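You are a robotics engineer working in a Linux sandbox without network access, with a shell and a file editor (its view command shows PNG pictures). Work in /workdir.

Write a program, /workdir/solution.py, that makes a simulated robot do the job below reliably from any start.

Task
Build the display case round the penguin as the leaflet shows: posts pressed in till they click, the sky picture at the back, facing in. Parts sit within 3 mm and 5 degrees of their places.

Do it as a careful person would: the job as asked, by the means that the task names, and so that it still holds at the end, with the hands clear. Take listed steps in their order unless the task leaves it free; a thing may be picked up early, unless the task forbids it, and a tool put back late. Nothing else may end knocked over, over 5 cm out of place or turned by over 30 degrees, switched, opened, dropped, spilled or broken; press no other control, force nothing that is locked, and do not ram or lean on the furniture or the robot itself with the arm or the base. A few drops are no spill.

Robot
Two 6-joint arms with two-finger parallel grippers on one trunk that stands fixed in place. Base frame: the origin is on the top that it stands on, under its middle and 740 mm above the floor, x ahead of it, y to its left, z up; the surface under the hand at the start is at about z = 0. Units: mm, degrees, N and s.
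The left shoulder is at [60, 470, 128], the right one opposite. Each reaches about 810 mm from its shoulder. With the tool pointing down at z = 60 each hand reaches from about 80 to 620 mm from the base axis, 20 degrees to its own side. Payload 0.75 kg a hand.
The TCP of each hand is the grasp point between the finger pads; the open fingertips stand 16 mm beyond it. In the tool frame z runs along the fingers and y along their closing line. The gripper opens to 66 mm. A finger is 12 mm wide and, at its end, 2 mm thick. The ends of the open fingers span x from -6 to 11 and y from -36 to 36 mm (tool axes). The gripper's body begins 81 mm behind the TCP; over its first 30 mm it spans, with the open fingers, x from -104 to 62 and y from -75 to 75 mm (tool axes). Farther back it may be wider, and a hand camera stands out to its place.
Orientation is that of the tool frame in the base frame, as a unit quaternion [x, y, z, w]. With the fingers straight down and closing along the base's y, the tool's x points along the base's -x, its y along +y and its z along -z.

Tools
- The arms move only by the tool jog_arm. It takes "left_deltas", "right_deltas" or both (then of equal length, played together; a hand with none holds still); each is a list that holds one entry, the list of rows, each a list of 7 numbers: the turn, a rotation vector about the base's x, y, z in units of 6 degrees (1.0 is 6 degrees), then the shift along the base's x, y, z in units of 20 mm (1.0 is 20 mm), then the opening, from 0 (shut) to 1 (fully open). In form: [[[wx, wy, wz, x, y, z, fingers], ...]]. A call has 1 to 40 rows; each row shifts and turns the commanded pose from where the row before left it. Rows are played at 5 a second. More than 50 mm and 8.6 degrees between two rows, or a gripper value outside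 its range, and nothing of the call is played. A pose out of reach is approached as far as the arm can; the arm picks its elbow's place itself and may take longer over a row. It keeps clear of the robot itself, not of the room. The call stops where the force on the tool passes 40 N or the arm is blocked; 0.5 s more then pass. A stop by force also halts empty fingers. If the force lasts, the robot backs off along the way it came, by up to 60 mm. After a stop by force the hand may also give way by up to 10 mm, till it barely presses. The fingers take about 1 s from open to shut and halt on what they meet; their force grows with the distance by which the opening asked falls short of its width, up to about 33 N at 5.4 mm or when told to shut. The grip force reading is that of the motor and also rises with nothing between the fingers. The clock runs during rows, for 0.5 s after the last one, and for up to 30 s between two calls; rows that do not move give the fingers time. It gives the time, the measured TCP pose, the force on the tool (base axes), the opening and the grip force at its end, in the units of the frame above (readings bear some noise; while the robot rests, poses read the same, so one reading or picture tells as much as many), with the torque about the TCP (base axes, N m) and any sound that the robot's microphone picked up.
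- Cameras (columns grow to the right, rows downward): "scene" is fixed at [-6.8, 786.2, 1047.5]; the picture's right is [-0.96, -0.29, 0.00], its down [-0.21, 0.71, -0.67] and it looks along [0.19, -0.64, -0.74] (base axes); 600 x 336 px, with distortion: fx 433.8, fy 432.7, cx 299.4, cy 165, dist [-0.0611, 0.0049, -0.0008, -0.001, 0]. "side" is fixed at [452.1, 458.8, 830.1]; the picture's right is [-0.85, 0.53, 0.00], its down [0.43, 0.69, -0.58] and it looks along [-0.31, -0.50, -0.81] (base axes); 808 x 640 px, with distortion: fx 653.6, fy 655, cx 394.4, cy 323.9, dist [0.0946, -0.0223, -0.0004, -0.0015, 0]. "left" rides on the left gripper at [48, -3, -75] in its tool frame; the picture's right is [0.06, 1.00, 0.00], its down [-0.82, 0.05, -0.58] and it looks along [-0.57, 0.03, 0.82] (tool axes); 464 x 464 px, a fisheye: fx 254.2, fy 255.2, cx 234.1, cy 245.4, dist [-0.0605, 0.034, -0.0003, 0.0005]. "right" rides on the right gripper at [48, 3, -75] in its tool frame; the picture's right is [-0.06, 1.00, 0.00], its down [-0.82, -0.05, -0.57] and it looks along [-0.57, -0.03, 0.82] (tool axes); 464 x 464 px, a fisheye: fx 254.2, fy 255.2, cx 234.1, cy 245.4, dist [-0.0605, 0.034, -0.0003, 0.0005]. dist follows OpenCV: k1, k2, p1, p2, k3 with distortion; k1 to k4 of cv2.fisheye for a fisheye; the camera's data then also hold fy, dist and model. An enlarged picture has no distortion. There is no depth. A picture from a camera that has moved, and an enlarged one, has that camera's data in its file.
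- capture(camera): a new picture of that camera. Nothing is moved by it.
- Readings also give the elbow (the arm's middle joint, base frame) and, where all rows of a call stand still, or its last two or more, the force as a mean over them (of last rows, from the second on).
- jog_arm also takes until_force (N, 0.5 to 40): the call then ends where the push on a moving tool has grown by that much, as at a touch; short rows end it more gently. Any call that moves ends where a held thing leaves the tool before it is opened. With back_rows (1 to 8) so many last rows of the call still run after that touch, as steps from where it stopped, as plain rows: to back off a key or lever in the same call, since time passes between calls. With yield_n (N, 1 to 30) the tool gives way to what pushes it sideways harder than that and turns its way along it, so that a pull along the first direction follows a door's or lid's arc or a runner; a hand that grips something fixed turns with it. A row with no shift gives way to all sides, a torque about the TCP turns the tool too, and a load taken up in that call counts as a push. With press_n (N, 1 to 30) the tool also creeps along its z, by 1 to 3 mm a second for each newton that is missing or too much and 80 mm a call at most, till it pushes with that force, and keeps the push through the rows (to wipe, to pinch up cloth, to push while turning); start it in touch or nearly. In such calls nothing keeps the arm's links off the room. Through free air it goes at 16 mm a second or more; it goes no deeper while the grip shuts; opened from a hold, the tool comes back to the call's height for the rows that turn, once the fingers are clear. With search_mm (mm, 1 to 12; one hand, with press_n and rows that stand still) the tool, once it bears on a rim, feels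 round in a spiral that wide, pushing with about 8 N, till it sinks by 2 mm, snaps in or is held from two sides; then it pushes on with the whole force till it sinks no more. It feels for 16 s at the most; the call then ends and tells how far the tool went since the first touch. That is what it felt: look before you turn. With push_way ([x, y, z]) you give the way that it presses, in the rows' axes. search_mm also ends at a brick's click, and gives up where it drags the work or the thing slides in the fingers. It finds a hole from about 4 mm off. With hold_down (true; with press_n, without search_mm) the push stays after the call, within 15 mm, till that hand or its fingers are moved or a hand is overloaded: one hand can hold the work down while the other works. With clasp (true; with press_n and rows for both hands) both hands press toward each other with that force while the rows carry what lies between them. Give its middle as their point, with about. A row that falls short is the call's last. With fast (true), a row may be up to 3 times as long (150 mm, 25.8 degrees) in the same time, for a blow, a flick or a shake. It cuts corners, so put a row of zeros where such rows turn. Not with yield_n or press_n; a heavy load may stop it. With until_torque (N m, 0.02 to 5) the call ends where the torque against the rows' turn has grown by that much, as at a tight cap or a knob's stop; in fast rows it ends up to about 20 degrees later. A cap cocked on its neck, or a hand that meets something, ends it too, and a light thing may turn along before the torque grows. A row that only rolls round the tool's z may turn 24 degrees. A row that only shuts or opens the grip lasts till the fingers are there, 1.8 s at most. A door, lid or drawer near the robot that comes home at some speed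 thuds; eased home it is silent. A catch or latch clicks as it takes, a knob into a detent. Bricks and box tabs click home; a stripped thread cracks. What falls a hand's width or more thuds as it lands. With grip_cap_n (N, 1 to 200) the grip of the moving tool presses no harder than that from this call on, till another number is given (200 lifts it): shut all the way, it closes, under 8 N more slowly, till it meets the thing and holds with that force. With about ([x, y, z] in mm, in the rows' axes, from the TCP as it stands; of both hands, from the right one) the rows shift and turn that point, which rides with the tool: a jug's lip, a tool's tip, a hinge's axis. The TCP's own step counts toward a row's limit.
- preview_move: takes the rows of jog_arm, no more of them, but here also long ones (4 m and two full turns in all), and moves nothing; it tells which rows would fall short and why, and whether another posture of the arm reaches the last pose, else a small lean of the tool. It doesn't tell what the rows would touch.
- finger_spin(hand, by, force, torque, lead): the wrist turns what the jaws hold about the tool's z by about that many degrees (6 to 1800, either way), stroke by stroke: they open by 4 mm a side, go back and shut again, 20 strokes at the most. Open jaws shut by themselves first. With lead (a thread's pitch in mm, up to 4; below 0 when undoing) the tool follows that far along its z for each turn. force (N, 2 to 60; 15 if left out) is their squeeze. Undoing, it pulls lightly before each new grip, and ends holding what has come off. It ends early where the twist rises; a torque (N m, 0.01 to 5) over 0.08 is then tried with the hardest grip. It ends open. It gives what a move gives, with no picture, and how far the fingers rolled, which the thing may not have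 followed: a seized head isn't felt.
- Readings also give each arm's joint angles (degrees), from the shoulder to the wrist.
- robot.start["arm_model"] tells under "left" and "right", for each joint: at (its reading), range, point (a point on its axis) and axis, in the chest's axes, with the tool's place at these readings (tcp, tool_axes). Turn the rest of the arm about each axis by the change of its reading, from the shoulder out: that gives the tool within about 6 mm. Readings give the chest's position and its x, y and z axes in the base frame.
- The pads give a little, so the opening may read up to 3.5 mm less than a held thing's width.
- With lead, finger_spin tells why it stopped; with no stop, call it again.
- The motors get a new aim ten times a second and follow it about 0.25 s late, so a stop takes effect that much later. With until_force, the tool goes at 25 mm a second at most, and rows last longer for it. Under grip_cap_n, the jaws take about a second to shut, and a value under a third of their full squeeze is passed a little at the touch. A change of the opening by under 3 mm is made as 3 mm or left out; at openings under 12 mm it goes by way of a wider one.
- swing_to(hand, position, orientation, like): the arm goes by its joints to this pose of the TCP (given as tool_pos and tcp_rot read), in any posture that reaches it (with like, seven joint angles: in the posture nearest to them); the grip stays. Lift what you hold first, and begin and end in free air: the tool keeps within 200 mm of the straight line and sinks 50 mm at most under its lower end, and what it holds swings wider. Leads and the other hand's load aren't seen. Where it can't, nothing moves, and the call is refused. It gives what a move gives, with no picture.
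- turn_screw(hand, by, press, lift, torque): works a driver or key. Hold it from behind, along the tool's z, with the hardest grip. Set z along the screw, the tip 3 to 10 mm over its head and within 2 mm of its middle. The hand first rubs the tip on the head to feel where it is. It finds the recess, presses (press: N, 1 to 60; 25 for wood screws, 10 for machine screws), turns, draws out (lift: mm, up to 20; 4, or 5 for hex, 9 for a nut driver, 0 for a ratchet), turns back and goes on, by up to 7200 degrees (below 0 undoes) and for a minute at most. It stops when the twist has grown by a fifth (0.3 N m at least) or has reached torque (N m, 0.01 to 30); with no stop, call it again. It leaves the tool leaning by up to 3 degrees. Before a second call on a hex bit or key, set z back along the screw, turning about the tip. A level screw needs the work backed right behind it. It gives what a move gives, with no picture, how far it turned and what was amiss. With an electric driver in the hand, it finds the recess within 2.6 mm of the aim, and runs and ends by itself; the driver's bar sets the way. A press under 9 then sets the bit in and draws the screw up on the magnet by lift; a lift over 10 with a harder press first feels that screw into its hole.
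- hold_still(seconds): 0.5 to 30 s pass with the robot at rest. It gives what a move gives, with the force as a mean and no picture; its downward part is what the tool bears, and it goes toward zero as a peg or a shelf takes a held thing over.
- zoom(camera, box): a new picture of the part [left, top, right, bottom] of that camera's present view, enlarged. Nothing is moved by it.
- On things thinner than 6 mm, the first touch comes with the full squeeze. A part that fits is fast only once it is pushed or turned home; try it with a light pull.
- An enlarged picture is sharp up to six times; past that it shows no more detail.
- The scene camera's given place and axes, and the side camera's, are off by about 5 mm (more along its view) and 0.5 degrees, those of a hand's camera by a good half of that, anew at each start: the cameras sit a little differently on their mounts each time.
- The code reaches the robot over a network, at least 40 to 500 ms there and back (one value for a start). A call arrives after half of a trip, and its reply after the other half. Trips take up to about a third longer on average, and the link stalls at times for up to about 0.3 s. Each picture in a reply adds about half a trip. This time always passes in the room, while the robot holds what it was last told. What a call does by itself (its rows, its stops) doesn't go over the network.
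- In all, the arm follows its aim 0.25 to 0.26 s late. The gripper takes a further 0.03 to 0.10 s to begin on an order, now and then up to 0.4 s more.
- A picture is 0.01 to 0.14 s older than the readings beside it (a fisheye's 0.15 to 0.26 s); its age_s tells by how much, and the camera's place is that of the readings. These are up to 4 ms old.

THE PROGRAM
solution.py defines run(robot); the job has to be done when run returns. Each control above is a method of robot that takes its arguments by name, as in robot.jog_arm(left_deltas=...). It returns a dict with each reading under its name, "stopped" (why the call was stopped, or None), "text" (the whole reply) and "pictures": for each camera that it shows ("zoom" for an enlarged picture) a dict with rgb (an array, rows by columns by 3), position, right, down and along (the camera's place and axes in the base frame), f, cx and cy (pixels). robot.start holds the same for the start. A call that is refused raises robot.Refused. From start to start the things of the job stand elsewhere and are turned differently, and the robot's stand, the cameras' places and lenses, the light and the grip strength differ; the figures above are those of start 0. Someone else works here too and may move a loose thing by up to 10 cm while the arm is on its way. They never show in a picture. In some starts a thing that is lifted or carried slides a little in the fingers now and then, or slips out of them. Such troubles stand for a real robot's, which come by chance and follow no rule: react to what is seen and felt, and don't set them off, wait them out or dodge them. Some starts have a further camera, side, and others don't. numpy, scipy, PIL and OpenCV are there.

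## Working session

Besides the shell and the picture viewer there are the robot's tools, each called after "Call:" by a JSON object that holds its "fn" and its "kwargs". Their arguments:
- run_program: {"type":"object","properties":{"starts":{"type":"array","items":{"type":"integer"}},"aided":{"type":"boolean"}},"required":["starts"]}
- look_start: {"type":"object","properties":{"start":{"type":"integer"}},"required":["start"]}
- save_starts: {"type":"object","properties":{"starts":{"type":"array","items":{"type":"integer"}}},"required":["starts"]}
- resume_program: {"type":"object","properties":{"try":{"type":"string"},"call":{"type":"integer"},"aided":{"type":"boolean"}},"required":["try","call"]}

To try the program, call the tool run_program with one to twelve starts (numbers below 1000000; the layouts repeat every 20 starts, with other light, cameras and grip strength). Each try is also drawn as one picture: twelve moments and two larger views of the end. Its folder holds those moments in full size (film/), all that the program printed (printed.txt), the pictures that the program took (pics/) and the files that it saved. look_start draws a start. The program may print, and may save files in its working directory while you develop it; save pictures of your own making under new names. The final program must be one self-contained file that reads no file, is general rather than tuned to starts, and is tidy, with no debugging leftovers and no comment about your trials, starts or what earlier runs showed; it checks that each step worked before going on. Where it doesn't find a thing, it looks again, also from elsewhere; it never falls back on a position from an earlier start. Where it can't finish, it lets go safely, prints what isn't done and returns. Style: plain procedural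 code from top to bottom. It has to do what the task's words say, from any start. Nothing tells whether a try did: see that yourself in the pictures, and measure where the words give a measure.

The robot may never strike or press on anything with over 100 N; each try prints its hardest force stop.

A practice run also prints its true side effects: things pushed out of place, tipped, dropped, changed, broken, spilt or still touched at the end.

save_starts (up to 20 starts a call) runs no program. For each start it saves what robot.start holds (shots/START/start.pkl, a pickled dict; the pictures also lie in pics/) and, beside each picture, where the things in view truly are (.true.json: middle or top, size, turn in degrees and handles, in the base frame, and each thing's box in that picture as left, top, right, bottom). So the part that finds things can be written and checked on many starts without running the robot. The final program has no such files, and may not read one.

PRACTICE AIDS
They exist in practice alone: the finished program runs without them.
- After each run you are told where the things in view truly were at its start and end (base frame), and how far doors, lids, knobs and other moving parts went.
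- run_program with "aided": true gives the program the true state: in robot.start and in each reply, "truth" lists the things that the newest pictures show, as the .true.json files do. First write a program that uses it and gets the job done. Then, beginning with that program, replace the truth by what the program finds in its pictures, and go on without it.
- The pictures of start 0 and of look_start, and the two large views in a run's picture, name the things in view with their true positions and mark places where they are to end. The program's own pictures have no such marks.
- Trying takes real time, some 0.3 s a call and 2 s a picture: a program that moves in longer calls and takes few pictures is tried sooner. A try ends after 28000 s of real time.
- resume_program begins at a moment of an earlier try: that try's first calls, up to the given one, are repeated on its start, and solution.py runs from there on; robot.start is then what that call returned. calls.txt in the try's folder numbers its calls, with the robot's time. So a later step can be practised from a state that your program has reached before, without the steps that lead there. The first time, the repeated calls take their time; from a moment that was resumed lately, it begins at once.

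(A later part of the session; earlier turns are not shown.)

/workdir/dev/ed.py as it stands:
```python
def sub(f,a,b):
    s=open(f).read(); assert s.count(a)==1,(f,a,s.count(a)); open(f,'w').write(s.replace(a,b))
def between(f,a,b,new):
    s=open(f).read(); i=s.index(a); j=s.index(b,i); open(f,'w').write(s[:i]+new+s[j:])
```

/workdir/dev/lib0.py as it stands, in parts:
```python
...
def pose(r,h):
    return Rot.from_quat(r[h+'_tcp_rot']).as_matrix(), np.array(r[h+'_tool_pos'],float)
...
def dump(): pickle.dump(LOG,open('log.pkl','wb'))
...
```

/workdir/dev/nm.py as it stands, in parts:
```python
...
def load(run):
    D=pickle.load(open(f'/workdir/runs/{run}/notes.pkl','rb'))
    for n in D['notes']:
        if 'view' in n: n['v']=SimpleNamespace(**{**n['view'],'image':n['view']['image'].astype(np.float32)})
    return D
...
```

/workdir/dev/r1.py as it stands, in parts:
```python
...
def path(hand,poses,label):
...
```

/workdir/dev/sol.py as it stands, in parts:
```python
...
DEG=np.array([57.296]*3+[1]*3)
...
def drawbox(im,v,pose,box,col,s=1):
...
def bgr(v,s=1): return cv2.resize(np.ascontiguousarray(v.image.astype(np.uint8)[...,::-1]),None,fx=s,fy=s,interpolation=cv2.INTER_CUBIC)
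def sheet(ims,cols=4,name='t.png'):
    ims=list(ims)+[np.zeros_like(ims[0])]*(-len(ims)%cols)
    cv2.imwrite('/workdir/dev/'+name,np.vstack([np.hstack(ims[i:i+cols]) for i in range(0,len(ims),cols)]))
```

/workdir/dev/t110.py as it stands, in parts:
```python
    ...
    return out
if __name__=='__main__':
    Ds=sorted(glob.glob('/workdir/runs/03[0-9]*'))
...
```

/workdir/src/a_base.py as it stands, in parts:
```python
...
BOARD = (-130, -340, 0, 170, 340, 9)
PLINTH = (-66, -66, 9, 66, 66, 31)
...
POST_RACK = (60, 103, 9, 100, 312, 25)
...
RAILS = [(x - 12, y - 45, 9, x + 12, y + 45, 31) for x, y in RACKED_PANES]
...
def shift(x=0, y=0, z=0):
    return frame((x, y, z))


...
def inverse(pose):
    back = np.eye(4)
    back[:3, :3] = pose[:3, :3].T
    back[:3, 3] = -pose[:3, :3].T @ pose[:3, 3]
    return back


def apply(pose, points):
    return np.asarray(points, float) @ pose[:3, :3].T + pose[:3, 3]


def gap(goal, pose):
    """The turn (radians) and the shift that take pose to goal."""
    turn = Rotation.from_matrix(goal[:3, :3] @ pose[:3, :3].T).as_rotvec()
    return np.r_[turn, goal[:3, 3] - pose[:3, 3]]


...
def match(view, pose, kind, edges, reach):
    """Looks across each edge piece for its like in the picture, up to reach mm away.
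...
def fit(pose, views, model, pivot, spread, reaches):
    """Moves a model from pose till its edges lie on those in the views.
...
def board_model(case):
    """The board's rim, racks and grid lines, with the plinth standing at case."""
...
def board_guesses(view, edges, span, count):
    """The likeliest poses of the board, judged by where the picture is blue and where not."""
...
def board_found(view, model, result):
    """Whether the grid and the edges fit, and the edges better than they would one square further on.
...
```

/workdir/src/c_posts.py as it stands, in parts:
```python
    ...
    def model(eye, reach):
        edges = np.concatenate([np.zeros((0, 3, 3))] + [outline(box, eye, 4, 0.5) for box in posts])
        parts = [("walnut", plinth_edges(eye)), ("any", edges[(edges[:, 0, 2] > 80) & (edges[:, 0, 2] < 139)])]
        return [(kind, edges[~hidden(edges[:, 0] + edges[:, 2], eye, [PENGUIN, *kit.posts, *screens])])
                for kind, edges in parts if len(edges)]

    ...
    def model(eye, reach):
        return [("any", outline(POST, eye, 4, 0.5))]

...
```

View /workdir/dev/t.png

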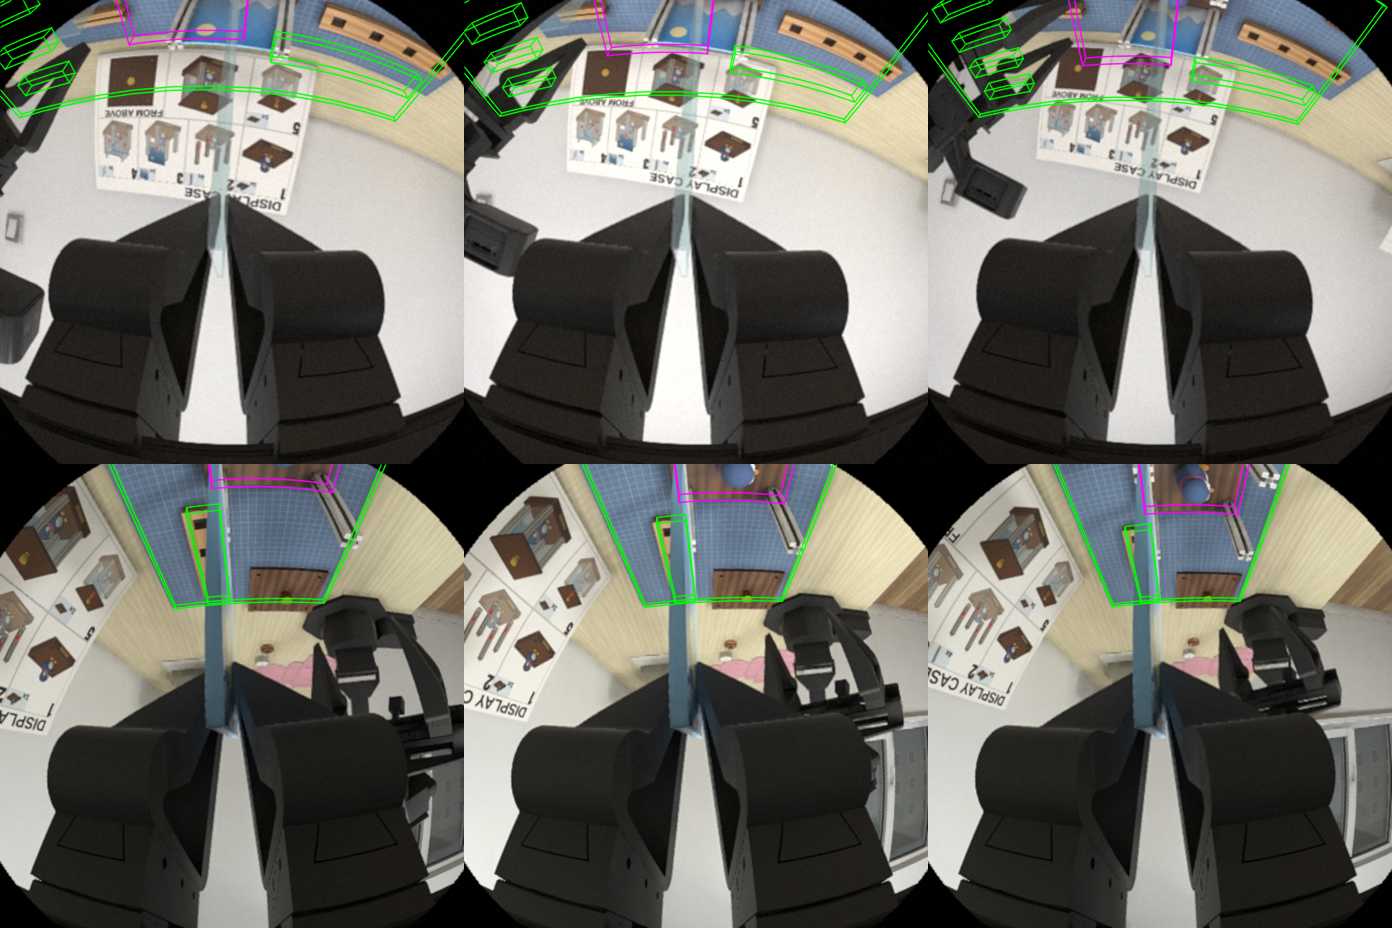

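```bash
cd /workdir; grep -A26 "PANE left" runs/042_start521/say.txt | cut -c1-170 | head -34; sed -n 251,280p src/b_arm.py; cd dev; cat > t116.py <<'E'
from sol import *
def V(n):
    v=SimpleNamespace(**n['view']); v.image=v.image.astype(np.float32); return v
N=pickle.load(open('/workdir/runs/042_start521/notes.pkl','rb'))['notes']
ims=[]
for i in range(146,153):
    n=N[i]; print(i,n['tag'],n['hand'],n['call'],n['pose'][:3,3].round(),{k:(round(v,2) if k!='pose' else gap(v,np.eye(4))*DEG) for k,v in n.get('result',{}).items()})
    if 'view' in n and n['view']['dist'] is not None:
        v=V(n); im=bgr(v)
        for b in [BOARD,POST_RACK,*RAILS]: drawbox(im,v,np.eye(4),b,(0,255,0))
        drawbox(im,v,n['case'],PLINTH,(255,0,255)); cv2.putText(im,f"{i} {n['tag']}",(5,450),0,1,(0,255,255),2); ims.append(im)
sheet(ims,3)
E
python3 t116.py
```

```text
 608   868 n147 PANE left left [ 0.   0.  95.5]
 616   884 n149   glide  l 0.2 0.3 -0.3 | -1.1 12.4 32.1 F -1.8 6.7 -1.1 0.5
 617   885 n149   glide  l 0.2 0.4 -0.1 | -0.0 10.6 27.5 F -1.4 5.3 0.4 1.6
 618   887 n149   glide  l 0.2 0.4 -0.0 | 0.3 9.2 21.6 F -1.8 5.6 -0.1 1.6
 619   888 n149   glide  l -0.1 -0.0 0.2 | -0.7 5.5 16.8 F -1.7 4.6 0.4 1.8
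 620   889 n149   glide  l 0.1 -0.1 -0.0 | -0.1 4.1 10.3 F -4.1 5.9 0.1 1.3
 621   890 n149   glide  l -0.0 -0.2 0.1 | 0.2 2.5 5.9 F -2.1 6.9 0.8 1.5
 622   892 n149   glide  l 0.2 -0.1 -0.0 | -0.1 1.1 2.9 F -2.9 5.9 0.0 1.2
 623   893 n149   glide  l -0.2 -0.2 0.0 | -0.5 -0.0 3.1 F -1.4 4.6 -0.2 2.3
 624   894 n149   glide  l -0.0 -0.2 0.1 | -0.5 -0.2 1.4 F -2.3 4.7 0.7 2.0
 625   896 n149   glide  l -0.2 -0.3 -0.0 | -0.2 -0.7 0.3 F -1.0 2.8 0.4 1.9
 635   916 n150 LOST 0
 638   921 n151 LOST 108
 641   926 n152 LOST 108
 643   932 n153 RETRY the left hand's camera does not see the board
 648   941 n154 case [-0.    0.    0.24  0.13  0.1   0.  ] e 30 0.94
 648   941 n154 PANE left left [ 0.   0.  95.5]
 652   951 n154 LOST 0
 655   956 n155 LOST 108
 658   962 n156 LOST 108
 660   968 n157 RETRY the left hand's camera does not see the board
 665   976 n158 case [-0.   -0.   -0.01 -0.22  0.06  0.  ] e 30 0.94
 665   976 n158 PANE left left [ 0.   0.  95.5]
 669   986 n158 LOST 0
 672   991 n159 LOST 108
 675   997 n160 LOST 108
 677  1002 n161 RETRY the left hand's camera does not see the board
 682  1011 n162 case [-0.    0.   -0.02  0.23  0.07  0.  ] e 30 0.94
 682  1011 n162 PANE left left [ 0.   0.  95.5]
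 686  1021 n162 LOST 0
 689  1026 n163 LOST 108
 692  1031 n164 LOST 108
 694  1037 n165 TROUBLE the left hand's camera does not see the board
 703  1055 n167   glide  l 0.0 0.1 -1.1 | -11.6 -6.1 34.9 F 1.4 -7.0 0.4 2.5
def look(hand, *details):
    """Takes a picture, and a close-up of each set of points, and learns from the board in them
    where the hand truly is. Gives the views."""
    wide, board = sight_board(hand, (0, 108, 108))
    views, eye = [wide, *(close_up(hand, wide, points) for points in details)], wide.pose[:3, 3]
    if details:
        board = fit(board.pose, views, board_model(hand.kit.case), eye, (1, 1, 1, 3, 3, 3), (2, 1.5))
    for view in views:
        view.pose = inverse(board.pose) @ view.pose
    moved = (eye - wide.pose[:3, 3])[:2]
    if np.linalg.norm(moved) > 40:
        say("BOARD MOVED", moved)
        for each in hand.kit.hands:
            each.board = each.board @ shift(*moved)
    hand.error = backward(hand, hand.board @ wide.pose @ inverse(hand.mount)) - hand.angles
    for view in views:  # debug
        note("look", hand, view, board)
    return views


def calibrate(hand):
    """Finds how the camera sits beside the fingers and where the board lies."""
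    move(hand, aim((0, 160 * hand.side, 240), 0, 0))
    for _ in range(5):
        view = snapshot(hand)
        view.pose = hand.mount
        fingers = fit(np.eye(4), [view], finger_model(hand.width), np.zeros(3), (0.3, 0.3, 0.3, 4, 4, 4),
                      (8, 8, 6, 4, 3, 2, 1.5))
        say("fingers", round(fingers.edge_share, 2))
        if fingers.edge_share >= 0.75:
146 look left 608 [-50.  93. 223.] {'pose': array([ 0.44,  0.35, -0.02, -2.97,  1.26, -5.72]), 'edges': np.int64(288), 'edge_share': np.float64(0.76), 'lines': np.int64(432), 'line_share': np.float64(0.46)}
147 look left 608 [-50.  93. 223.] {'pose': array([ 0.44,  0.35, -0.02, -2.97,  1.26, -5.72]), 'edges': np.int64(288), 'edge_share': np.float64(0.76), 'lines': np.int64(432), 'line_share': np.float64(0.46)}
148 look left 611 [ -88. -144.  221.] {'pose': array([ 0.24, -0.15, -0.04,  1.67, -1.45,  6.7 ]), 'edges': np.int64(205), 'edge_share': np.float64(0.95), 'lines': np.int64(412), 'line_share': np.float64(0.75)}
149 look left 613 [ -86. -147.  186.] {'pose': array([-0.01, -0.05,  0.21, -0.46,  1.51,  0.1 ]), 'edges': np.int64(202), 'edge_share': np.float64(0.94), 'lines': np.int64(431), 'line_share': np.float64(0.77)}
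150 look left 631 [-64. 118. 302.] {'pose': array([ 0.34, -6.43, -1.01, -5.9 ,  2.97,  0.39]), 'edges': np.int64(139), 'edge_share': np.float64(0.42), 'lines': np.int64(107), 'line_share': np.float64(0.28)}
151 lost left 635 [  4.  54. 272.] {}
152 lost left 638 [-37.  52. 300.] {}
```

View /workdir/dev/t.png

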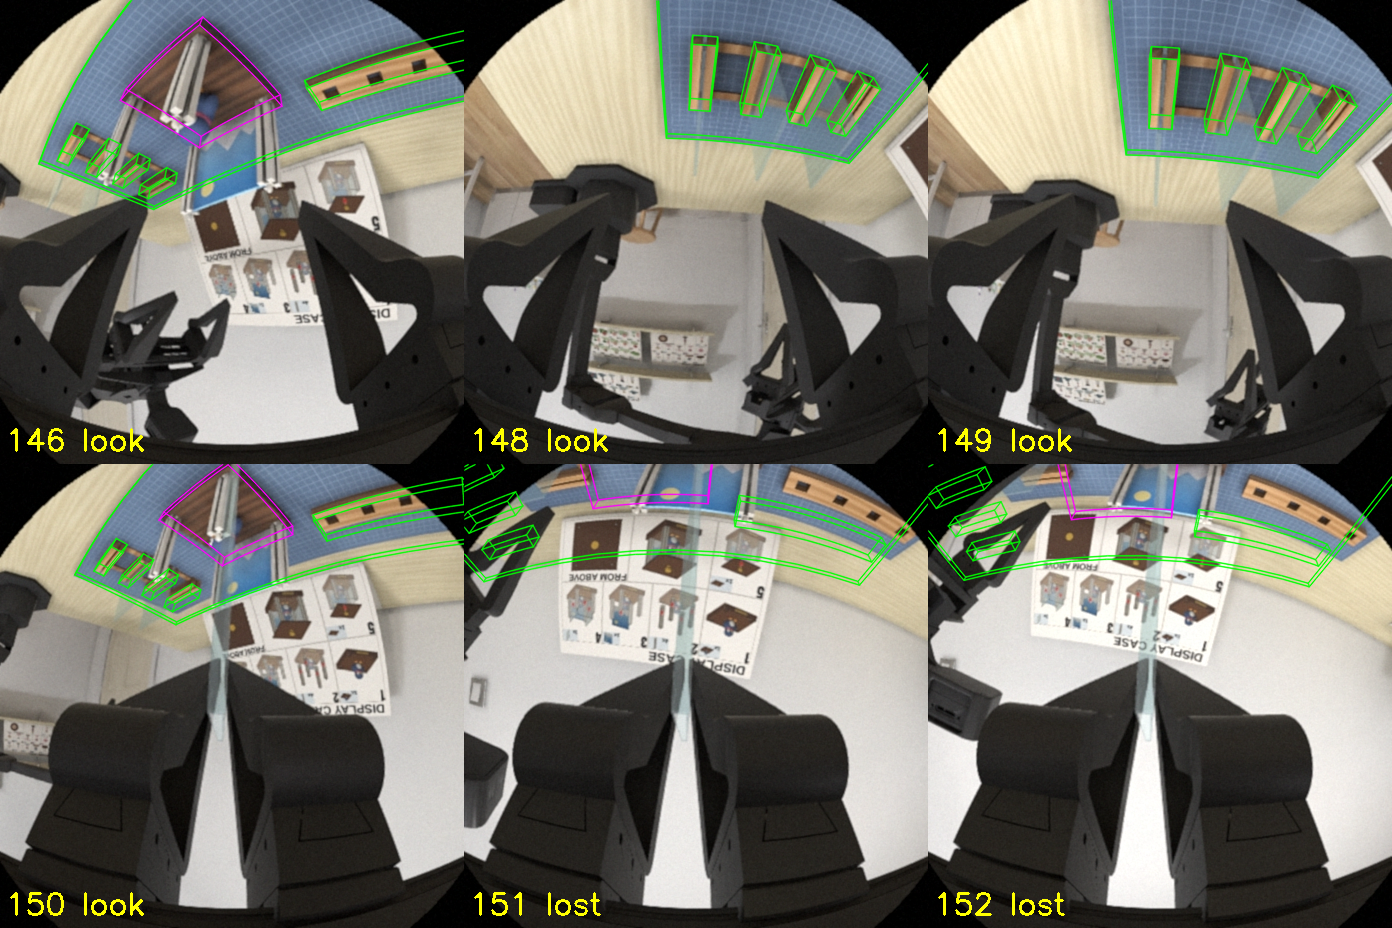

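```bash
cd /workdir/dev; cat > t117.py <<'E'
from sol import *
rows=[]
for D in sorted(glob.glob('/workdir/runs/0[34]*')):
    if not os.path.exists(D+'/notes.pkl') or D.split('/')[-1][:3]<'031': continue
    N=pickle.load(open(D+'/notes.pkl','rb'))['notes']
    os.makedirs('looks',exist_ok=True); keep=[]
    for i,n in enumerate(N):
        if n['tag'] not in('look','lost') or n['view']['dist'] is None: continue
        detail=n['tag']=='look' and i+1<len(N) and N[i+1]['tag']=='look' and N[i+1]['view']['dist'] is None
        v=dict(n['view']); r=n.get('result')
        keep.append(dict(run=D.split('/')[-1],i=i,call=n['call'],tag=n['tag'],hand=n['hand'],view=v,case=n['case'],res=r,detail=detail,width=n['width']))
        if r is not None:
            prior=r['pose']@v['pose']; g=gap(v['pose'],prior)*DEG
            rows.append((D.split('/')[-1],i,n['hand'],detail,r['edges'],r['edge_share'],r['lines'],r['line_share'],np.linalg.norm(g[:3]),np.linalg.norm(g[3:]),v['pose'][:3,3].round()))
    pickle.dump(keep,open('looks/'+D.split('/')[-1]+'.pkl','wb'))
pickle.dump(rows,open('o117.pkl','wb'))
A=np.array([r[4:10] for r in rows if not r[3]],float)
print(len(rows),len(A))
for k,name in enumerate('edges share lines lshare turn shift'.split()): print(name,np.percentile(A[:,k],[0,0.1,1,5,25,50,75,95,99,99.9,100]))
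print('weak');
for r in sorted([r for r in rows if not r[3]],key=lambda r:r[5]+r[7])[:25]: print(*[round(x,2) if isinstance(x,float) else x for x in r])
print('turn')
for r in sorted(rows,key=lambda r:-r[8])[:14]: print(*[round(x,2) if isinstance(x,float) else x for x in r])
E
time python3 t117.py; du -sh looks
```

```text
5155 2089
edges [ 65.    70.    87.88 124.4  178.   218.   288.   372.   388.   396.74 399.  ]
share [0.34 0.39 0.49 0.59 0.69 0.77 0.85 0.94 0.96 0.98 0.99]
lines [  11.     21.7   120.    247.4   435.    548.    658.    827.6   942.48 1115.9  1224.  ]
lshare [0.07 0.12 0.32 0.5  0.75 0.86 0.92 0.96 0.98 0.99 1.  ]
turn [0.   0.02 0.05 0.08 0.18 0.33 0.64 1.3  2.21 5.24 7.36]
shift [ 0.03  0.11  0.23  0.4   1.03  2.2   3.72  8.05 13.81 35.48 41.11]
weak
042_start521 150 left False 139 0.42 107 0.28 6.52 41.11 [-126.  183.  324.]
038_start412 125 right False 147 0.41 199 0.35 1.88 11.67 [ -22. -347.  263.]
032_start313 103 left False 81 0.45 152 0.36 4.81 21.52 [-68.  44. 305.]
031_start203 148 left False 180 0.58 200 0.33 0.99 2.07 [-196.  320.  184.]
040_start500 87 left False 244 0.81 20 0.1 1.96 10.47 [-168.  183.  307.]
031_start203 87 left False 252 0.87 11 0.07 1.68 3.14 [-166.  181.  302.]
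034_start317 130 right False 121 0.64 145 0.29 5.29 35.63 [-70. -90. 274.]
038_start418 147 left False 121 0.47 337 0.47 0.34 3.73 [-187.  267.  177.]
032_start312 2 right False 213 0.59 324 0.36 0.18 3.89 [-186. -245.  307.]
034_start332 90 right False 146 0.59 260 0.37 4.78 24.95 [-109.   62.  302.]
038_start418 87 left False 249 0.85 21 0.12 1.7 7.15 [-164.  180.  302.]
037_start401 2 right False 200 0.57 361 0.39 0.34 0.93 [-182. -246.  296.]
038_start401 2 right False 204 0.58 356 0.39 0.15 1.74 [-183. -246.  296.]
040_start500 147 left False 120 0.42 376 0.55 1.0 4.27 [-192.  264.  180.]
031_start300 148 left False 165 0.47 340 0.52 0.87 3.95 [-207.  296.  215.]
038_start401 147 left False 149 0.51 235 0.49 0.47 3.48 [-125.  364.  183.]
031_start300 87 left False 254 0.85 29 0.16 1.92 9.91 [-172.  184.  304.]
032_start313 102 left False 156 0.52 100 0.49 1.83 3.79 [-171.  184.  299.]
033_start316 2 right False 210 0.59 394 0.43 0.13 0.89 [-182. -246.  299.]
038_start416 2 right False 208 0.61 336 0.42 0.2 1.63 [-179. -246.  299.]
037_start401 150 right False 148 0.6 257 0.43 0.14 0.76 [-151. -163.  308.]
032_start308 2 right False 201 0.57 431 0.46 0.65 2.94 [-179. -245.  296.]
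031_start308 2 right False 198 0.57 445 0.48 0.76 3.74 [-180. -245.  295.]
032_start315 2 right False 208 0.59 413 0.46 0.23 3.29 [-186. -245.  297.]
038_start401 128 right False 144 0.76 187 0.3 0.61 7.05 [-62. -70. 297.]
turn
042_start521 166 left False 123 0.57 263 0.74 7.36 26.25 [-105.  -46.  289.]
042_start521 150 left False 139 0.42 107 0.28 6.52 41.11 [-126.  183.  324.]
034_start317 131 right True 176 0.91 688 0.66 5.69 29.91 [-63. -56. 321.]
034_start317 130 right False 121 0.64 145 0.29 5.29 35.63 [-70. -90. 274.]
032_start313 103 left False 81 0.45 152 0.36 4.81 21.52 [-68.  44. 305.]
034_start332 90 right False 146 0.59 260 0.37 4.78 24.95 [-109.   62.  302.]
032_start312 102 right False 185 0.79 314 0.46 4.58 37.35 [-124.   74.  290.]
035_start322 97 right False 140 0.8 122 0.47 4.27 19.35 [-108.   30.  286.]
038_start412 87 right False 197 0.82 578 0.81 4.16 33.96 [-118.   73.  289.]
033_start332 127 right False 181 0.84 509 0.83 3.88 31.71 [-101.   76.  287.]
035_start320 92 left False 252 0.86 117 0.7 3.52 20.97 [-165.  177.  315.]
034_start332 91 right True 215 0.86 560 0.7 3.5 27.18 [-94.  78. 272.]
032_start313 104 left True 177 0.8 245 0.49 3.02 19.58 [-102.   58.  282.]
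035_start320 43 left False 160 0.69 285 0.94 2.98 25.0 [-78. 136. 297.]
3.2G	looks
real	0m14.313s
user	0m1.522s
sys	0m3.042s
```

```bash
cd /workdir/dev; cat > t118.py <<'E'
from sol import *
def load(run,i):
    n=[k for k in pickle.load(open('looks/'+run+'.pkl','rb')) if k['i']==i][0]
    v=SimpleNamespace(**n['view']); v.image=v.image.astype(np.float32); final=v.pose
    if n['res']: v.pose=n['res']['pose']@v.pose
    return n,v,final
if __name__=='__main__':
  ims=[]
  for run,i in [('042_start521',150),('032_start313',103),('034_start317',130),('034_start332',90),('032_start312',102),('035_start322',97),('038_start412',87),('033_start332',127),('038_start412',125),('040_start500',87),('035_start320',43),('035_start320',92)]:
    n,v,final=load(run,i); model=board_model(n['case']); eye=v.pose[:3,3]; spread,wide=(4,4,4,10,10,10),(20,14,8,5,4,3,2)
    edges = np.concatenate([edges for _, edges in model(eye, 10)])[::2]
    C=[('near',fit(np.eye(4),[v],model,eye,spread,(7,5,4,2))),('wide',fit(np.eye(4),[v],model,eye,spread,wide))]+[('g',fit(g,[v],model,eye,spread,wide)) for g in board_guesses(v,edges,42,4)]
    C+=[('tight',fit(np.eye(4),[v],model,eye,(1,1,1,6,6,6),(12,8,5,4,3,2)))]
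    print(run,i,'case',n['case'][:2,3].round())
    for t,r in C:
        g=gap(inverse(r.pose)@v.pose,v.pose)*DEG
        print('   ',t,g.round(1),r.edges,round(r.edge_share,2),r.lines,round(r.line_share,2),board_found(v,model,r),round(r.edges*r.edge_share*(r.line_share+0.1)))
    im=bgr(v)
    for b in [BOARD,POST_RACK,*RAILS]: drawbox(im,v,np.eye(4),b,(0,0,255))
    v.pose=final
    for b in [BOARD,POST_RACK,*RAILS]: drawbox(im,v,np.eye(4),b,(0,255,0))
    cv2.putText(im,f"{run} {i}",(5,290),0,0.8,(0,255,255),2); ims.append(im[:300])
  sheet(ims,3)
E
python3 t118.py
```

```text
042_start521 150 case [-1.  1.]
    near [-0.3  6.4  1.  38.3 -3.6 14.5] 139 0.42 107 0.28 True 23
    wide [-0.5 -0.6  1.2 -1.2 -1.2  8.9] 283 0.87 226 0.59 True 169
    g [-0.5 -0.6  1.2 -1.2 -1.2  8.9] 282 0.87 226 0.59 True 168
    g [-0.5 -0.6  1.2 -1.2 -1.2  8.9] 283 0.87 226 0.59 True 169
    g [-0.5 -0.6  1.2 -1.2 -1.2  8.9] 282 0.87 225 0.59 True 167
    g [ 0.9  3.6 -5.5  8.3 23.5 42. ] 102 0.31 46 0.15 False 8
    tight [-0.5 -0.6  1.2 -1.2 -1.2  8.9] 282 0.87 226 0.59 True 168
032_start313 103 case [-1.  2.]
    near [ 0.1  4.6  1.5 17.2 -6.5 11.2] 81 0.45 152 0.36 True 17
    wide [ 0.   2.2 -0.  -0.  -0.9  4.5] 177 0.94 232 0.54 True 107
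    g [-0.   2.2 -0.  -0.1 -0.8  4.5] 177 0.94 232 0.54 True 107
    g [-0.   2.2 -0.  -0.1 -0.8  4.5] 177 0.94 231 0.54 True 106
    g [-0.   2.2 -0.  -0.1 -0.8  4.5] 177 0.94 231 0.54 True 106
    g [-0.   2.2 -0.  -0.  -0.9  4.5] 177 0.94 233 0.55 True 107
    tight [-0.   2.2 -0.  -0.1 -0.9  4.5] 177 0.94 231 0.54 True 106
034_start317 130 case [-1.  1.]
    near [  4.2  -2.3   2.2 -10.1 -19.8 -27.8] 121 0.64 145 0.29 True 31
    wide [ 1.1  0.4  0.2 -9.4  1.4 -0.6] 168 0.9 393 0.7 True 121
    g [ 1.1  0.3  0.2 -9.4  1.4 -0.7] 168 0.9 395 0.7 True 121
    g [ 1.1  0.4  0.2 -9.4  1.4 -0.7] 168 0.9 394 0.7 True 121
    g [ 0.7  0.3  0.1 -9.7 23.4  0.1] 111 0.61 447 0.71 False 55
    g [ 1.1  0.4  0.2 -9.3  1.4 -0.7] 168 0.9 395 0.7 True 121
    tight [ 1.1  0.4  0.2 -9.3  1.4 -0.6] 168 0.9 394 0.7 True 121
034_start332 90 case [-0.  0.]
    near [  3.    3.7   1.   16.5 -17.9   8. ] 19 0.08 131 0.25 False 1
    wide [  3.1   2.3   2.8 -20.5  -5.3  13.2] 146 0.59 260 0.37 True 40
    g [  2.5  -0.9   2.6 -30.3   9.2  -6.8] 193 0.81 573 0.83 True 145
    g [  3.1   2.1   2.8 -21.2  -5.1  12.8] 148 0.59 251 0.35 True 40
    g [  2.5  -0.9   2.6 -30.3   9.2  -6.8] 193 0.81 571 0.83 True 145
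    g [  2.5  -0.9   2.6 -30.3   9.2  -6.8] 193 0.81 573 0.83 True 145
    tight [-0.1  1.  -0.2 -8.1 -5.2  9.5] 18 0.07 127 0.26 False 0
032_start312 102 case [-0.  1.]
    near [  3.9   2.9   0.6  10.6 -13.7  12.4] 11 0.05 79 0.16 False 0
    wide [  3.8  -2.    2.6 -36.1 -10.   -8. ] 132 0.56 248 0.41 False 37
    g [  3.6  -1.6   2.4 -35.4  11.1  -4.5] 185 0.79 314 0.46 True 83
    g [  3.6  -1.6   2.4 -35.4  11.1  -4.5] 185 0.79 314 0.46 True 83
    g [  3.6  -0.6  -5.3 -53.7  34.7   7.8] 60 0.22 67 0.1 False 3
    g [  3.6  -1.6   2.4 -35.3  11.1  -4.5] 185 0.79 313 0.46 True 83
    tight [ 1.2  0.9 -0.6  1.4  8.   5.8] 11 0.05 85 0.18 False 0
035_start322 97 case [  1. -39.]
    near [  3.2  -2.3   1.3 -18.4 -22.3   0.8] 104 0.56 109 0.42 False 30
    wide [  3.3  -2.3   1.4 -18.1   6.6   1.2] 140 0.8 122 0.47 True 63
    g [  3.3  -2.3   1.4 -18.2   6.6   1.1] 140 0.8 118 0.45 True 61
    g [  3.3  -2.3   1.4 -18.2   6.6   1.1] 140 0.8 119 0.45 True 62
    g [  3.3  -2.3   1.4 -18.2   6.6   1.2] 140 0.8 117 0.44 True 61
    g [  3.3  -2.3   1.4 -18.2   6.6   1.2] 140 0.8 118 0.45 True 61
    tight [  3.2  -2.3   1.3 -18.1 -22.2   1.1] 105 0.56 112 0.43 False 31
038_start412 87 case [-0.  1.]
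    near [ -0.8   0.3  -1.  -13.7  13.   13.1] 13 0.05 129 0.26 False 0
    wide [  3.1  -1.2   2.5 -32.4   9.3  -4.3] 197 0.82 578 0.81 True 148
    g [  3.1  -1.2   2.5 -32.4   9.3  -4.3] 197 0.82 578 0.81 True 148
    g [  3.1  -1.2   2.5 -32.4   9.3  -4.3] 197 0.82 578 0.81 True 148
    g [  3.1  -1.2   2.5 -32.4   9.3  -4.3] 197 0.82 577 0.81 True 148
    g [  1.5  -1.4  -5.9 -55.2  44.8   0.9] 56 0.2 114 0.17 False 3
    tight [ 1.   1.5 -0.3  5.6  4.   5.5] 13 0.05 138 0.28 False 0
033_start332 127 case [18. -1.]
    near [ -0.3  -2.2   0.3 -23.1  -0.5   7.8] 8 0.03 98 0.25 False 0
    wide [  2.9  -1.    2.4 -29.9  -0.2  -4.5] 132 0.59 500 0.83 False 73
    g [  2.9  -1.    2.4 -29.9   9.7  -4.4] 181 0.84 508 0.82 True 141
    g [  2.9  -1.    2.4 -29.9   9.7  -4.4] 181 0.84 508 0.82 True 141
    g [  2.9  -1.    2.4 -29.9   9.7  -4.4] 181 0.84 509 0.83 True 141
    g [  2.9  -1.    2.4 -29.9   9.7  -4.4] 181 0.84 508 0.82 True 141
    tight [ 2.6  2.6 -0.7 11.1 -2.9  1.2] 18 0.08 154 0.3 False 1
038_start412 125 case [-0.  0.]
    near [ 1.9 -0.2  0.1  8.1 -6.3 -5.5] 147 0.41 199 0.35 True 27
    wide [ 0.7 -0.9  0.5  8.3 -6.7  6.2] 291 0.81 553 0.92 True 241
    g [ 0.7 -0.9  0.5  8.3 -6.7  6.2] 291 0.81 555 0.93 True 242
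    g [ 0.7 -0.9  0.5  8.3 -6.7  6.2] 291 0.81 555 0.93 True 242
    g [ 0.7 -0.9  0.5  8.3 -6.7  6.2] 291 0.81 553 0.92 True 241
    g [ 0.7 -0.9  0.5  8.3 -6.7  6.2] 291 0.81 553 0.92 True 241
    tight [ 0.7 -0.9  0.5  8.3 -6.7  6.2] 291 0.81 554 0.92 True 242
040_start500 87 case [-0.  1.]
    near [  4.9   1.3   0.6   1.8 -34.1  21.7] 30 0.1 14 0.06 False 0
    wide [-1.2 -0.7  1.3 -1.2 -4.   9.6] 244 0.81 20 0.1 True 40
    g [-1.2 -0.7  1.4 -1.2 -4.   9.7] 244 0.81 19 0.1 True 39
    g [-1.2 -0.7  1.4 -1.3 -4.1  9.7] 244 0.81 19 0.1 True 39
    g [-1.2 -0.7  1.4 -1.3 -4.1  9.7] 246 0.82 20 0.1 True 41
    g [-1.2 -0.7  1.4 -1.4 -4.1  9.7] 246 0.82 20 0.1 True 41
    tight [-1.2 -0.7  1.3 -1.2 -3.9  9.5] 247 0.82 20 0.1 True 41
035_start320 43 case [-1. -4.]
    near [  1.5  -3.   -1.2 -20.9  -4.3  13.8] 23 0.09 100 0.45 False 1
    wide [  0.4   1.3   1.9 -27.4  14.5  13.9] 57 0.23 152 0.58 False 9
    g [ -2.8   0.9  -0.6 -22.2 -11.1   2.6] 160 0.69 285 0.94 True 115
    g [ -2.8   0.9  -0.6 -22.2 -11.1   2.6] 160 0.69 285 0.94 True 115
    g [ -2.8   0.9  -0.6 -22.3 -11.1   2.6] 159 0.69 285 0.94 True 113
    g [ -2.8   0.9  -0.6 -22.2 -11.1   2.6] 159 0.69 286 0.94 True 114
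    tight [ -3.4   0.6  -0.5 -15.4   5.1 -11.6] 52 0.21 129 0.47 False 6
035_start320 92 case [-1. -3.]
    near [  1.8  -5.4  -0.3 -21.6 -15.6 -18.5] 25 0.08 40 0.23 False 1
    wide [-0.9  3.4 -3.6 20.4 15.7 38.1] 82 0.28 26 0.2 False 7
    g [-1.4 -0.6  3.2 -2.  -7.1 19.7] 252 0.86 116 0.69 True 172
    g [-1.4 -0.6  3.2 -1.9 -7.  19.7] 252 0.86 117 0.7 True 172
    g [-1.4 -0.6  3.2 -2.  -7.1 19.7] 252 0.86 117 0.7 True 172
    g [-1.4 -0.6  3.2 -1.9 -7.  19.6] 252 0.86 117 0.7 True 172
    tight [ -0.9   0.9   0.6 -22.9   1.5  29.5] 99 0.33 43 0.43 False 17
```

View /workdir/dev/t.png

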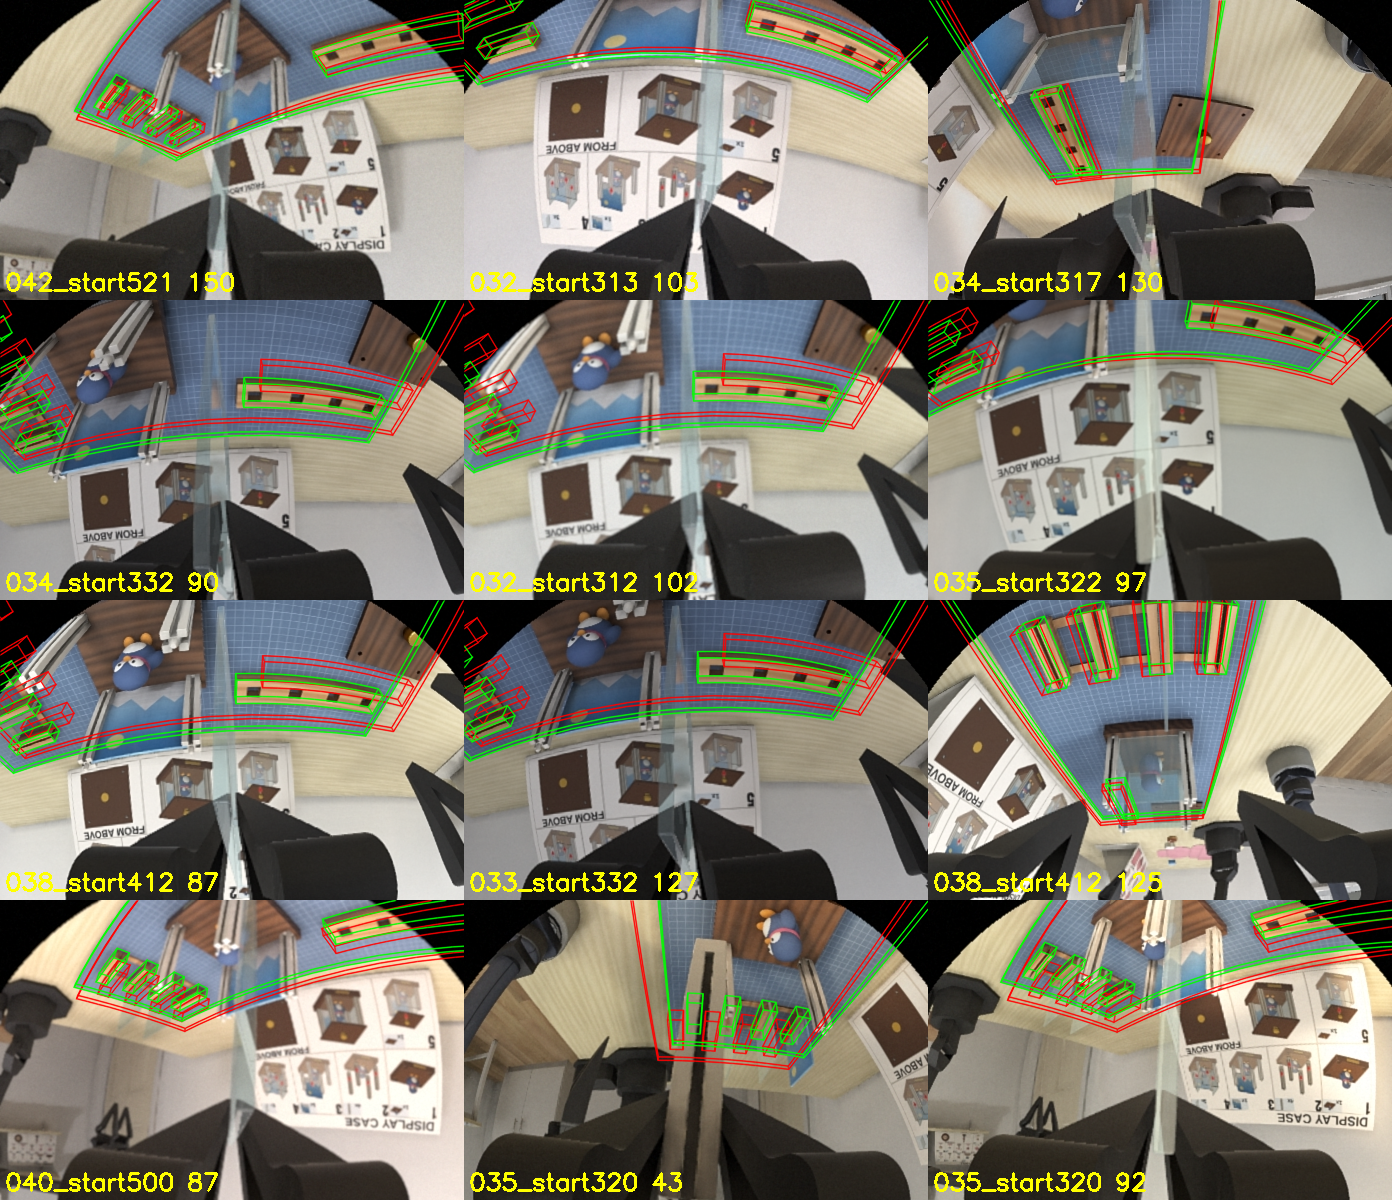

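```bash
cd /workdir/src; PYTHONPATH=../dev python3 - <<'E'
from ed import *
between('a_base.py','def board_found','def finger_model','''def board_found(view, model, result):
    """Whether the grid and the edges fit, and the edges better than they would one square further on.
    Less proof will do where the board was expected, and no grid where the edges leave no doubt."""
    eye = apply(inverse(result.pose), view.pose[:3, 3])
    expected = np.abs(eye - view.pose[:3, 3])[:2] < 4
    need, leads = 0.75 if expected.all() else 1, np.where(expected, 0, 5)
    if min(result.lines / 100, result.line_share / 0.25, result.edges / 40, result.edge_share / 0.4) < need:
        if result.edges < 90 or result.edge_share < 0.75:
            return False
        leads = (10, 10)
    parts = model(eye, 10)
    for axis, lead in zip(np.eye(3), leads):
        counts = []
        for step in (0, 10, -10):
            found = [match(view, result.pose @ shift(*axis * step), kind, edges[np.abs(edges[:, 1] @ axis) < 1], 3)
                     for kind, edges in parts]
            counts.append(sum(((np.abs(each[2]) < 0.7 + each[3]) & (each[3] > 0.4)).sum() for each in found if each))
        if counts[0] - max(counts[1:]) < lead:
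            return False
    return True


def find_board(view, case, span):
    """Where the board is in the frame that the view's pose is given in; None if it isn't seen.
    Unless it is found just where expected, the best of several fits counts."""
    def moved(result):
        return np.linalg.norm(apply(result.pose, eye) - eye)

    def merit(result):
        return result.edges * result.edge_share * (result.line_share + 0.1) * (1 - 0.005 * min(moved(result), 20))

    eye, model, spread = view.pose[:3, 3], board_model(case), (4, 4, 4, 10, 10, 10)
    near = fit(np.eye(4), [view], model, eye, spread, (7, 5, 4, 2))
    if span == 0 and moved(near) < 5 and board_found(view, model, near):
        return near
    edges = np.concatenate([edges for _, edges in model(eye, 10)])[::2]
    guesses = [np.eye(4), *board_guesses(view, edges, max(span, 42), 4)]
    results = [fit(guess, [view], model, eye, spread, (20, 14, 8, 5, 4, 3, 2)) for guess in guesses]
    result = max(near, *results, key=merit)
    return result if board_found(view, model, result) else None


''')
E
cd ../dev; cat > t119.py <<'E'
from sol import *
from multiprocessing import Pool
import time
cv2.setNumThreads(1)
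def one(f):
    out=[]
    for n in pickle.load(open(f,'rb')):
        v=SimpleNamespace(**n['view']); v.image=v.image.astype(np.float32); final=v.pose
        if n['res']:
            v.pose=n['res']['pose']@v.pose
            if np.linalg.norm(gap(final,v.pose)[3:])<4.5: continue
        t=time.time(); b=find_board(v,n['case'],0 if n['i']>1 else 108); t=time.time()-t
        if b is None: out.append((n['run'],n['i'],n['tag'],None,t)); continue
        g=gap(inverse(b.pose)@v.pose,final)*DEG
        out.append((n['run'],n['i'],n['tag'],(g.round(1),int(b.edges),round(b.edge_share,2),int(b.lines),round(b.line_share,2),n['res'] and (n['res']['edges'],round(n['res']['edge_share'],2),round(n['res']['line_share'],2))),t))
    return out
if __name__=='__main__':
    with Pool(2) as p: R=sum(p.map(one,sorted(glob.glob('looks/*.pkl')),1),[])
    pickle.dump(R,open('o119.pkl','wb'))
    print(len(R),'mean time',np.mean([r[4] for r in R]))
    for r in R:
        if r[3] is None or r[2]=='lost' or np.linalg.norm(r[3][0][3:])>4: print(*r[:3],*(r[3] or ['NONE']))
E
export OMP_NUM_THREADS=1 OPENBLAS_NUM_THREADS=1; time timeout 575 python3 t119.py
```

```text
623 mean time 0.7554594444807613
031_start300 147 lost NONE
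032_start313 103 look [ -0.2  -2.3  -1.5 -17.3   5.6  -6.7] 177 0.94 233 0.55 (np.int64(81), np.float64(0.45), np.float64(0.36))
033_start317 134 lost [  1.3   0.3   0.3 -11.4   2.6  -0.6] 138 0.75 449 0.78 None
033_start317 135 lost [  1.5   0.2   0.2 -10.6   2.   -0.7] 147 0.77 346 0.81 None
033_start317 136 lost [ 1.3  0.2  0.4 -9.1  1.7  0.3] 150 0.78 278 0.81 None
033_start317 138 lost [  1.4   0.2   0.4 -11.4   2.4  -0.8] 142 0.76 447 0.78 None
033_start317 139 lost NONE
033_start317 140 lost [ 1.3  0.2  0.3 -8.1  1.8  0. ] 145 0.74 304 0.82 None
033_start317 142 lost [  1.4   0.3   0.4 -11.1   2.7  -0.8] 142 0.76 451 0.78 None
033_start317 143 lost [  1.4   0.3   0.2 -10.2   2.   -0.2] 144 0.75 349 0.81 None
033_start317 144 lost [ 1.2  0.3  0.3 -8.8  1.6 -0. ] 147 0.75 289 0.81 None
033_start317 146 lost [  1.4   0.2   0.3 -11.7   2.7  -0.7] 143 0.77 465 0.79 None
033_start318 70 lost NONE
033_start318 71 lost NONE
034_start317 130 look [-3.2  2.6 -2.   0.8 21.2 27.2] 168 0.9 395 0.7 (np.int64(121), np.float64(0.64), np.float64(0.29))
034_start328 69 lost [ 0.4 -0.1 -0.1 -6.2 -0.2 -1.3] 121 0.66 536 0.92 None
034_start328 70 lost [ 0.4 -0.1 -0.2 -5.6 -0.1 -0.8] 128 0.68 432 0.94 None
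034_start328 71 lost [ 0.4 -0.1 -0.3 -4.7 -0.5 -0.7] 140 0.72 317 0.93 None
034_start332 67 lost [ 0.7  0.2  0.1 -8.4  0.4 -1.5] 120 0.61 647 0.9 None
034_start332 90 look [ -0.6  -3.2  -0.3  -9.8  14.5 -20. ] 193 0.81 573 0.83 (np.int64(146), np.float64(0.59), np.float64(0.37))
035_start320 36 lost NONE
035_start320 38 lost NONE
035_start320 39 lost NONE
035_start322 100 look [  0.5   0.    0.1  -0.1 -12.2   0.9] 234 0.77 716 0.94 (np.int64(246), np.float64(0.57), np.float64(0.56))
035_start322 113 lost NONE
035_start323 132 look [  1.2   0.1   0.2   0.8 -16.4  -3.5] 169 0.88 388 0.61 (np.int64(151), np.float64(0.8), np.float64(0.58))
038_start412 125 look [-1.1 -0.7  0.3  0.2 -0.4 11.7] 291 0.81 555 0.93 (np.int64(147), np.float64(0.41), np.float64(0.35))
042_start521 150 look [ -0.1  -7.    0.2 -39.5   2.4  -5.7] 283 0.87 226 0.59 (np.int64(139), np.float64(0.42), np.float64(0.28))
042_start521 151 lost NONE
042_start521 152 lost NONE
042_start521 153 lost NONE
042_start521 155 lost NONE
042_start521 156 lost NONE
042_start521 157 lost NONE
042_start521 159 lost NONE
042_start521 160 lost NONE
042_start521 161 lost NONE
042_start521 163 lost NONE
042_start521 164 lost NONE
042_start521 165 lost NONE
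042_start521 166 look [ -0.   -0.    0.  -60.2  -0.1  -0.2] 196 0.92 279 0.72 (np.int64(123), np.float64(0.57), np.float64(0.74))
042_start528 137 lost [ 0.4 -0.  -0.  -5.4  0.3 -0.9] 119 0.65 519 0.86 None
042_start528 138 lost [ 0.5 -0.   0.  -4.9 -0.5 -0.8] 119 0.63 416 0.88 None
042_start528 139 lost [ 0.5 -0.1 -0.2 -4.9 -0.8 -0.5] 121 0.62 281 0.85 None
042_start528 141 lost [ 0.5 -0.1 -0.  -5.3  0.1 -1.2] 116 0.63 530 0.86 None
042_start528 142 lost [ 0.4 -0.  -0.1 -4.9 -0.1 -0.8] 116 0.61 436 0.87 None
042_start528 143 lost [ 0.4 -0.1 -0.  -4.8 -0.6 -0.2] 125 0.63 286 0.83 None
042_start528 145 lost [ 0.5 -0.  -0.1 -5.5 -0.  -1.1] 112 0.61 507 0.86 None
042_start528 146 lost [ 0.5 -0.  -0.1 -4.4 -0.4 -0.7] 113 0.6 394 0.86 None
042_start528 147 lost [ 0.5 -0.1 -0.1 -5.4 -0.8 -0.4] 116 0.59 245 0.8 None
042_start528 149 lost [ 0.4  0.1 -0.1 -5.1 -0.1 -0.8] 119 0.65 524 0.86 None
042_start528 150 lost [ 0.4 -0.  -0.2 -5.  -0.2 -0.6] 123 0.64 424 0.84 None
042_start528 151 lost [ 0.3  0.  -0.1 -4.2 -0.2 -0.1] 127 0.64 282 0.82 None
real	3m59.013s
user	7m20.694s
sys	0m27.516s
```

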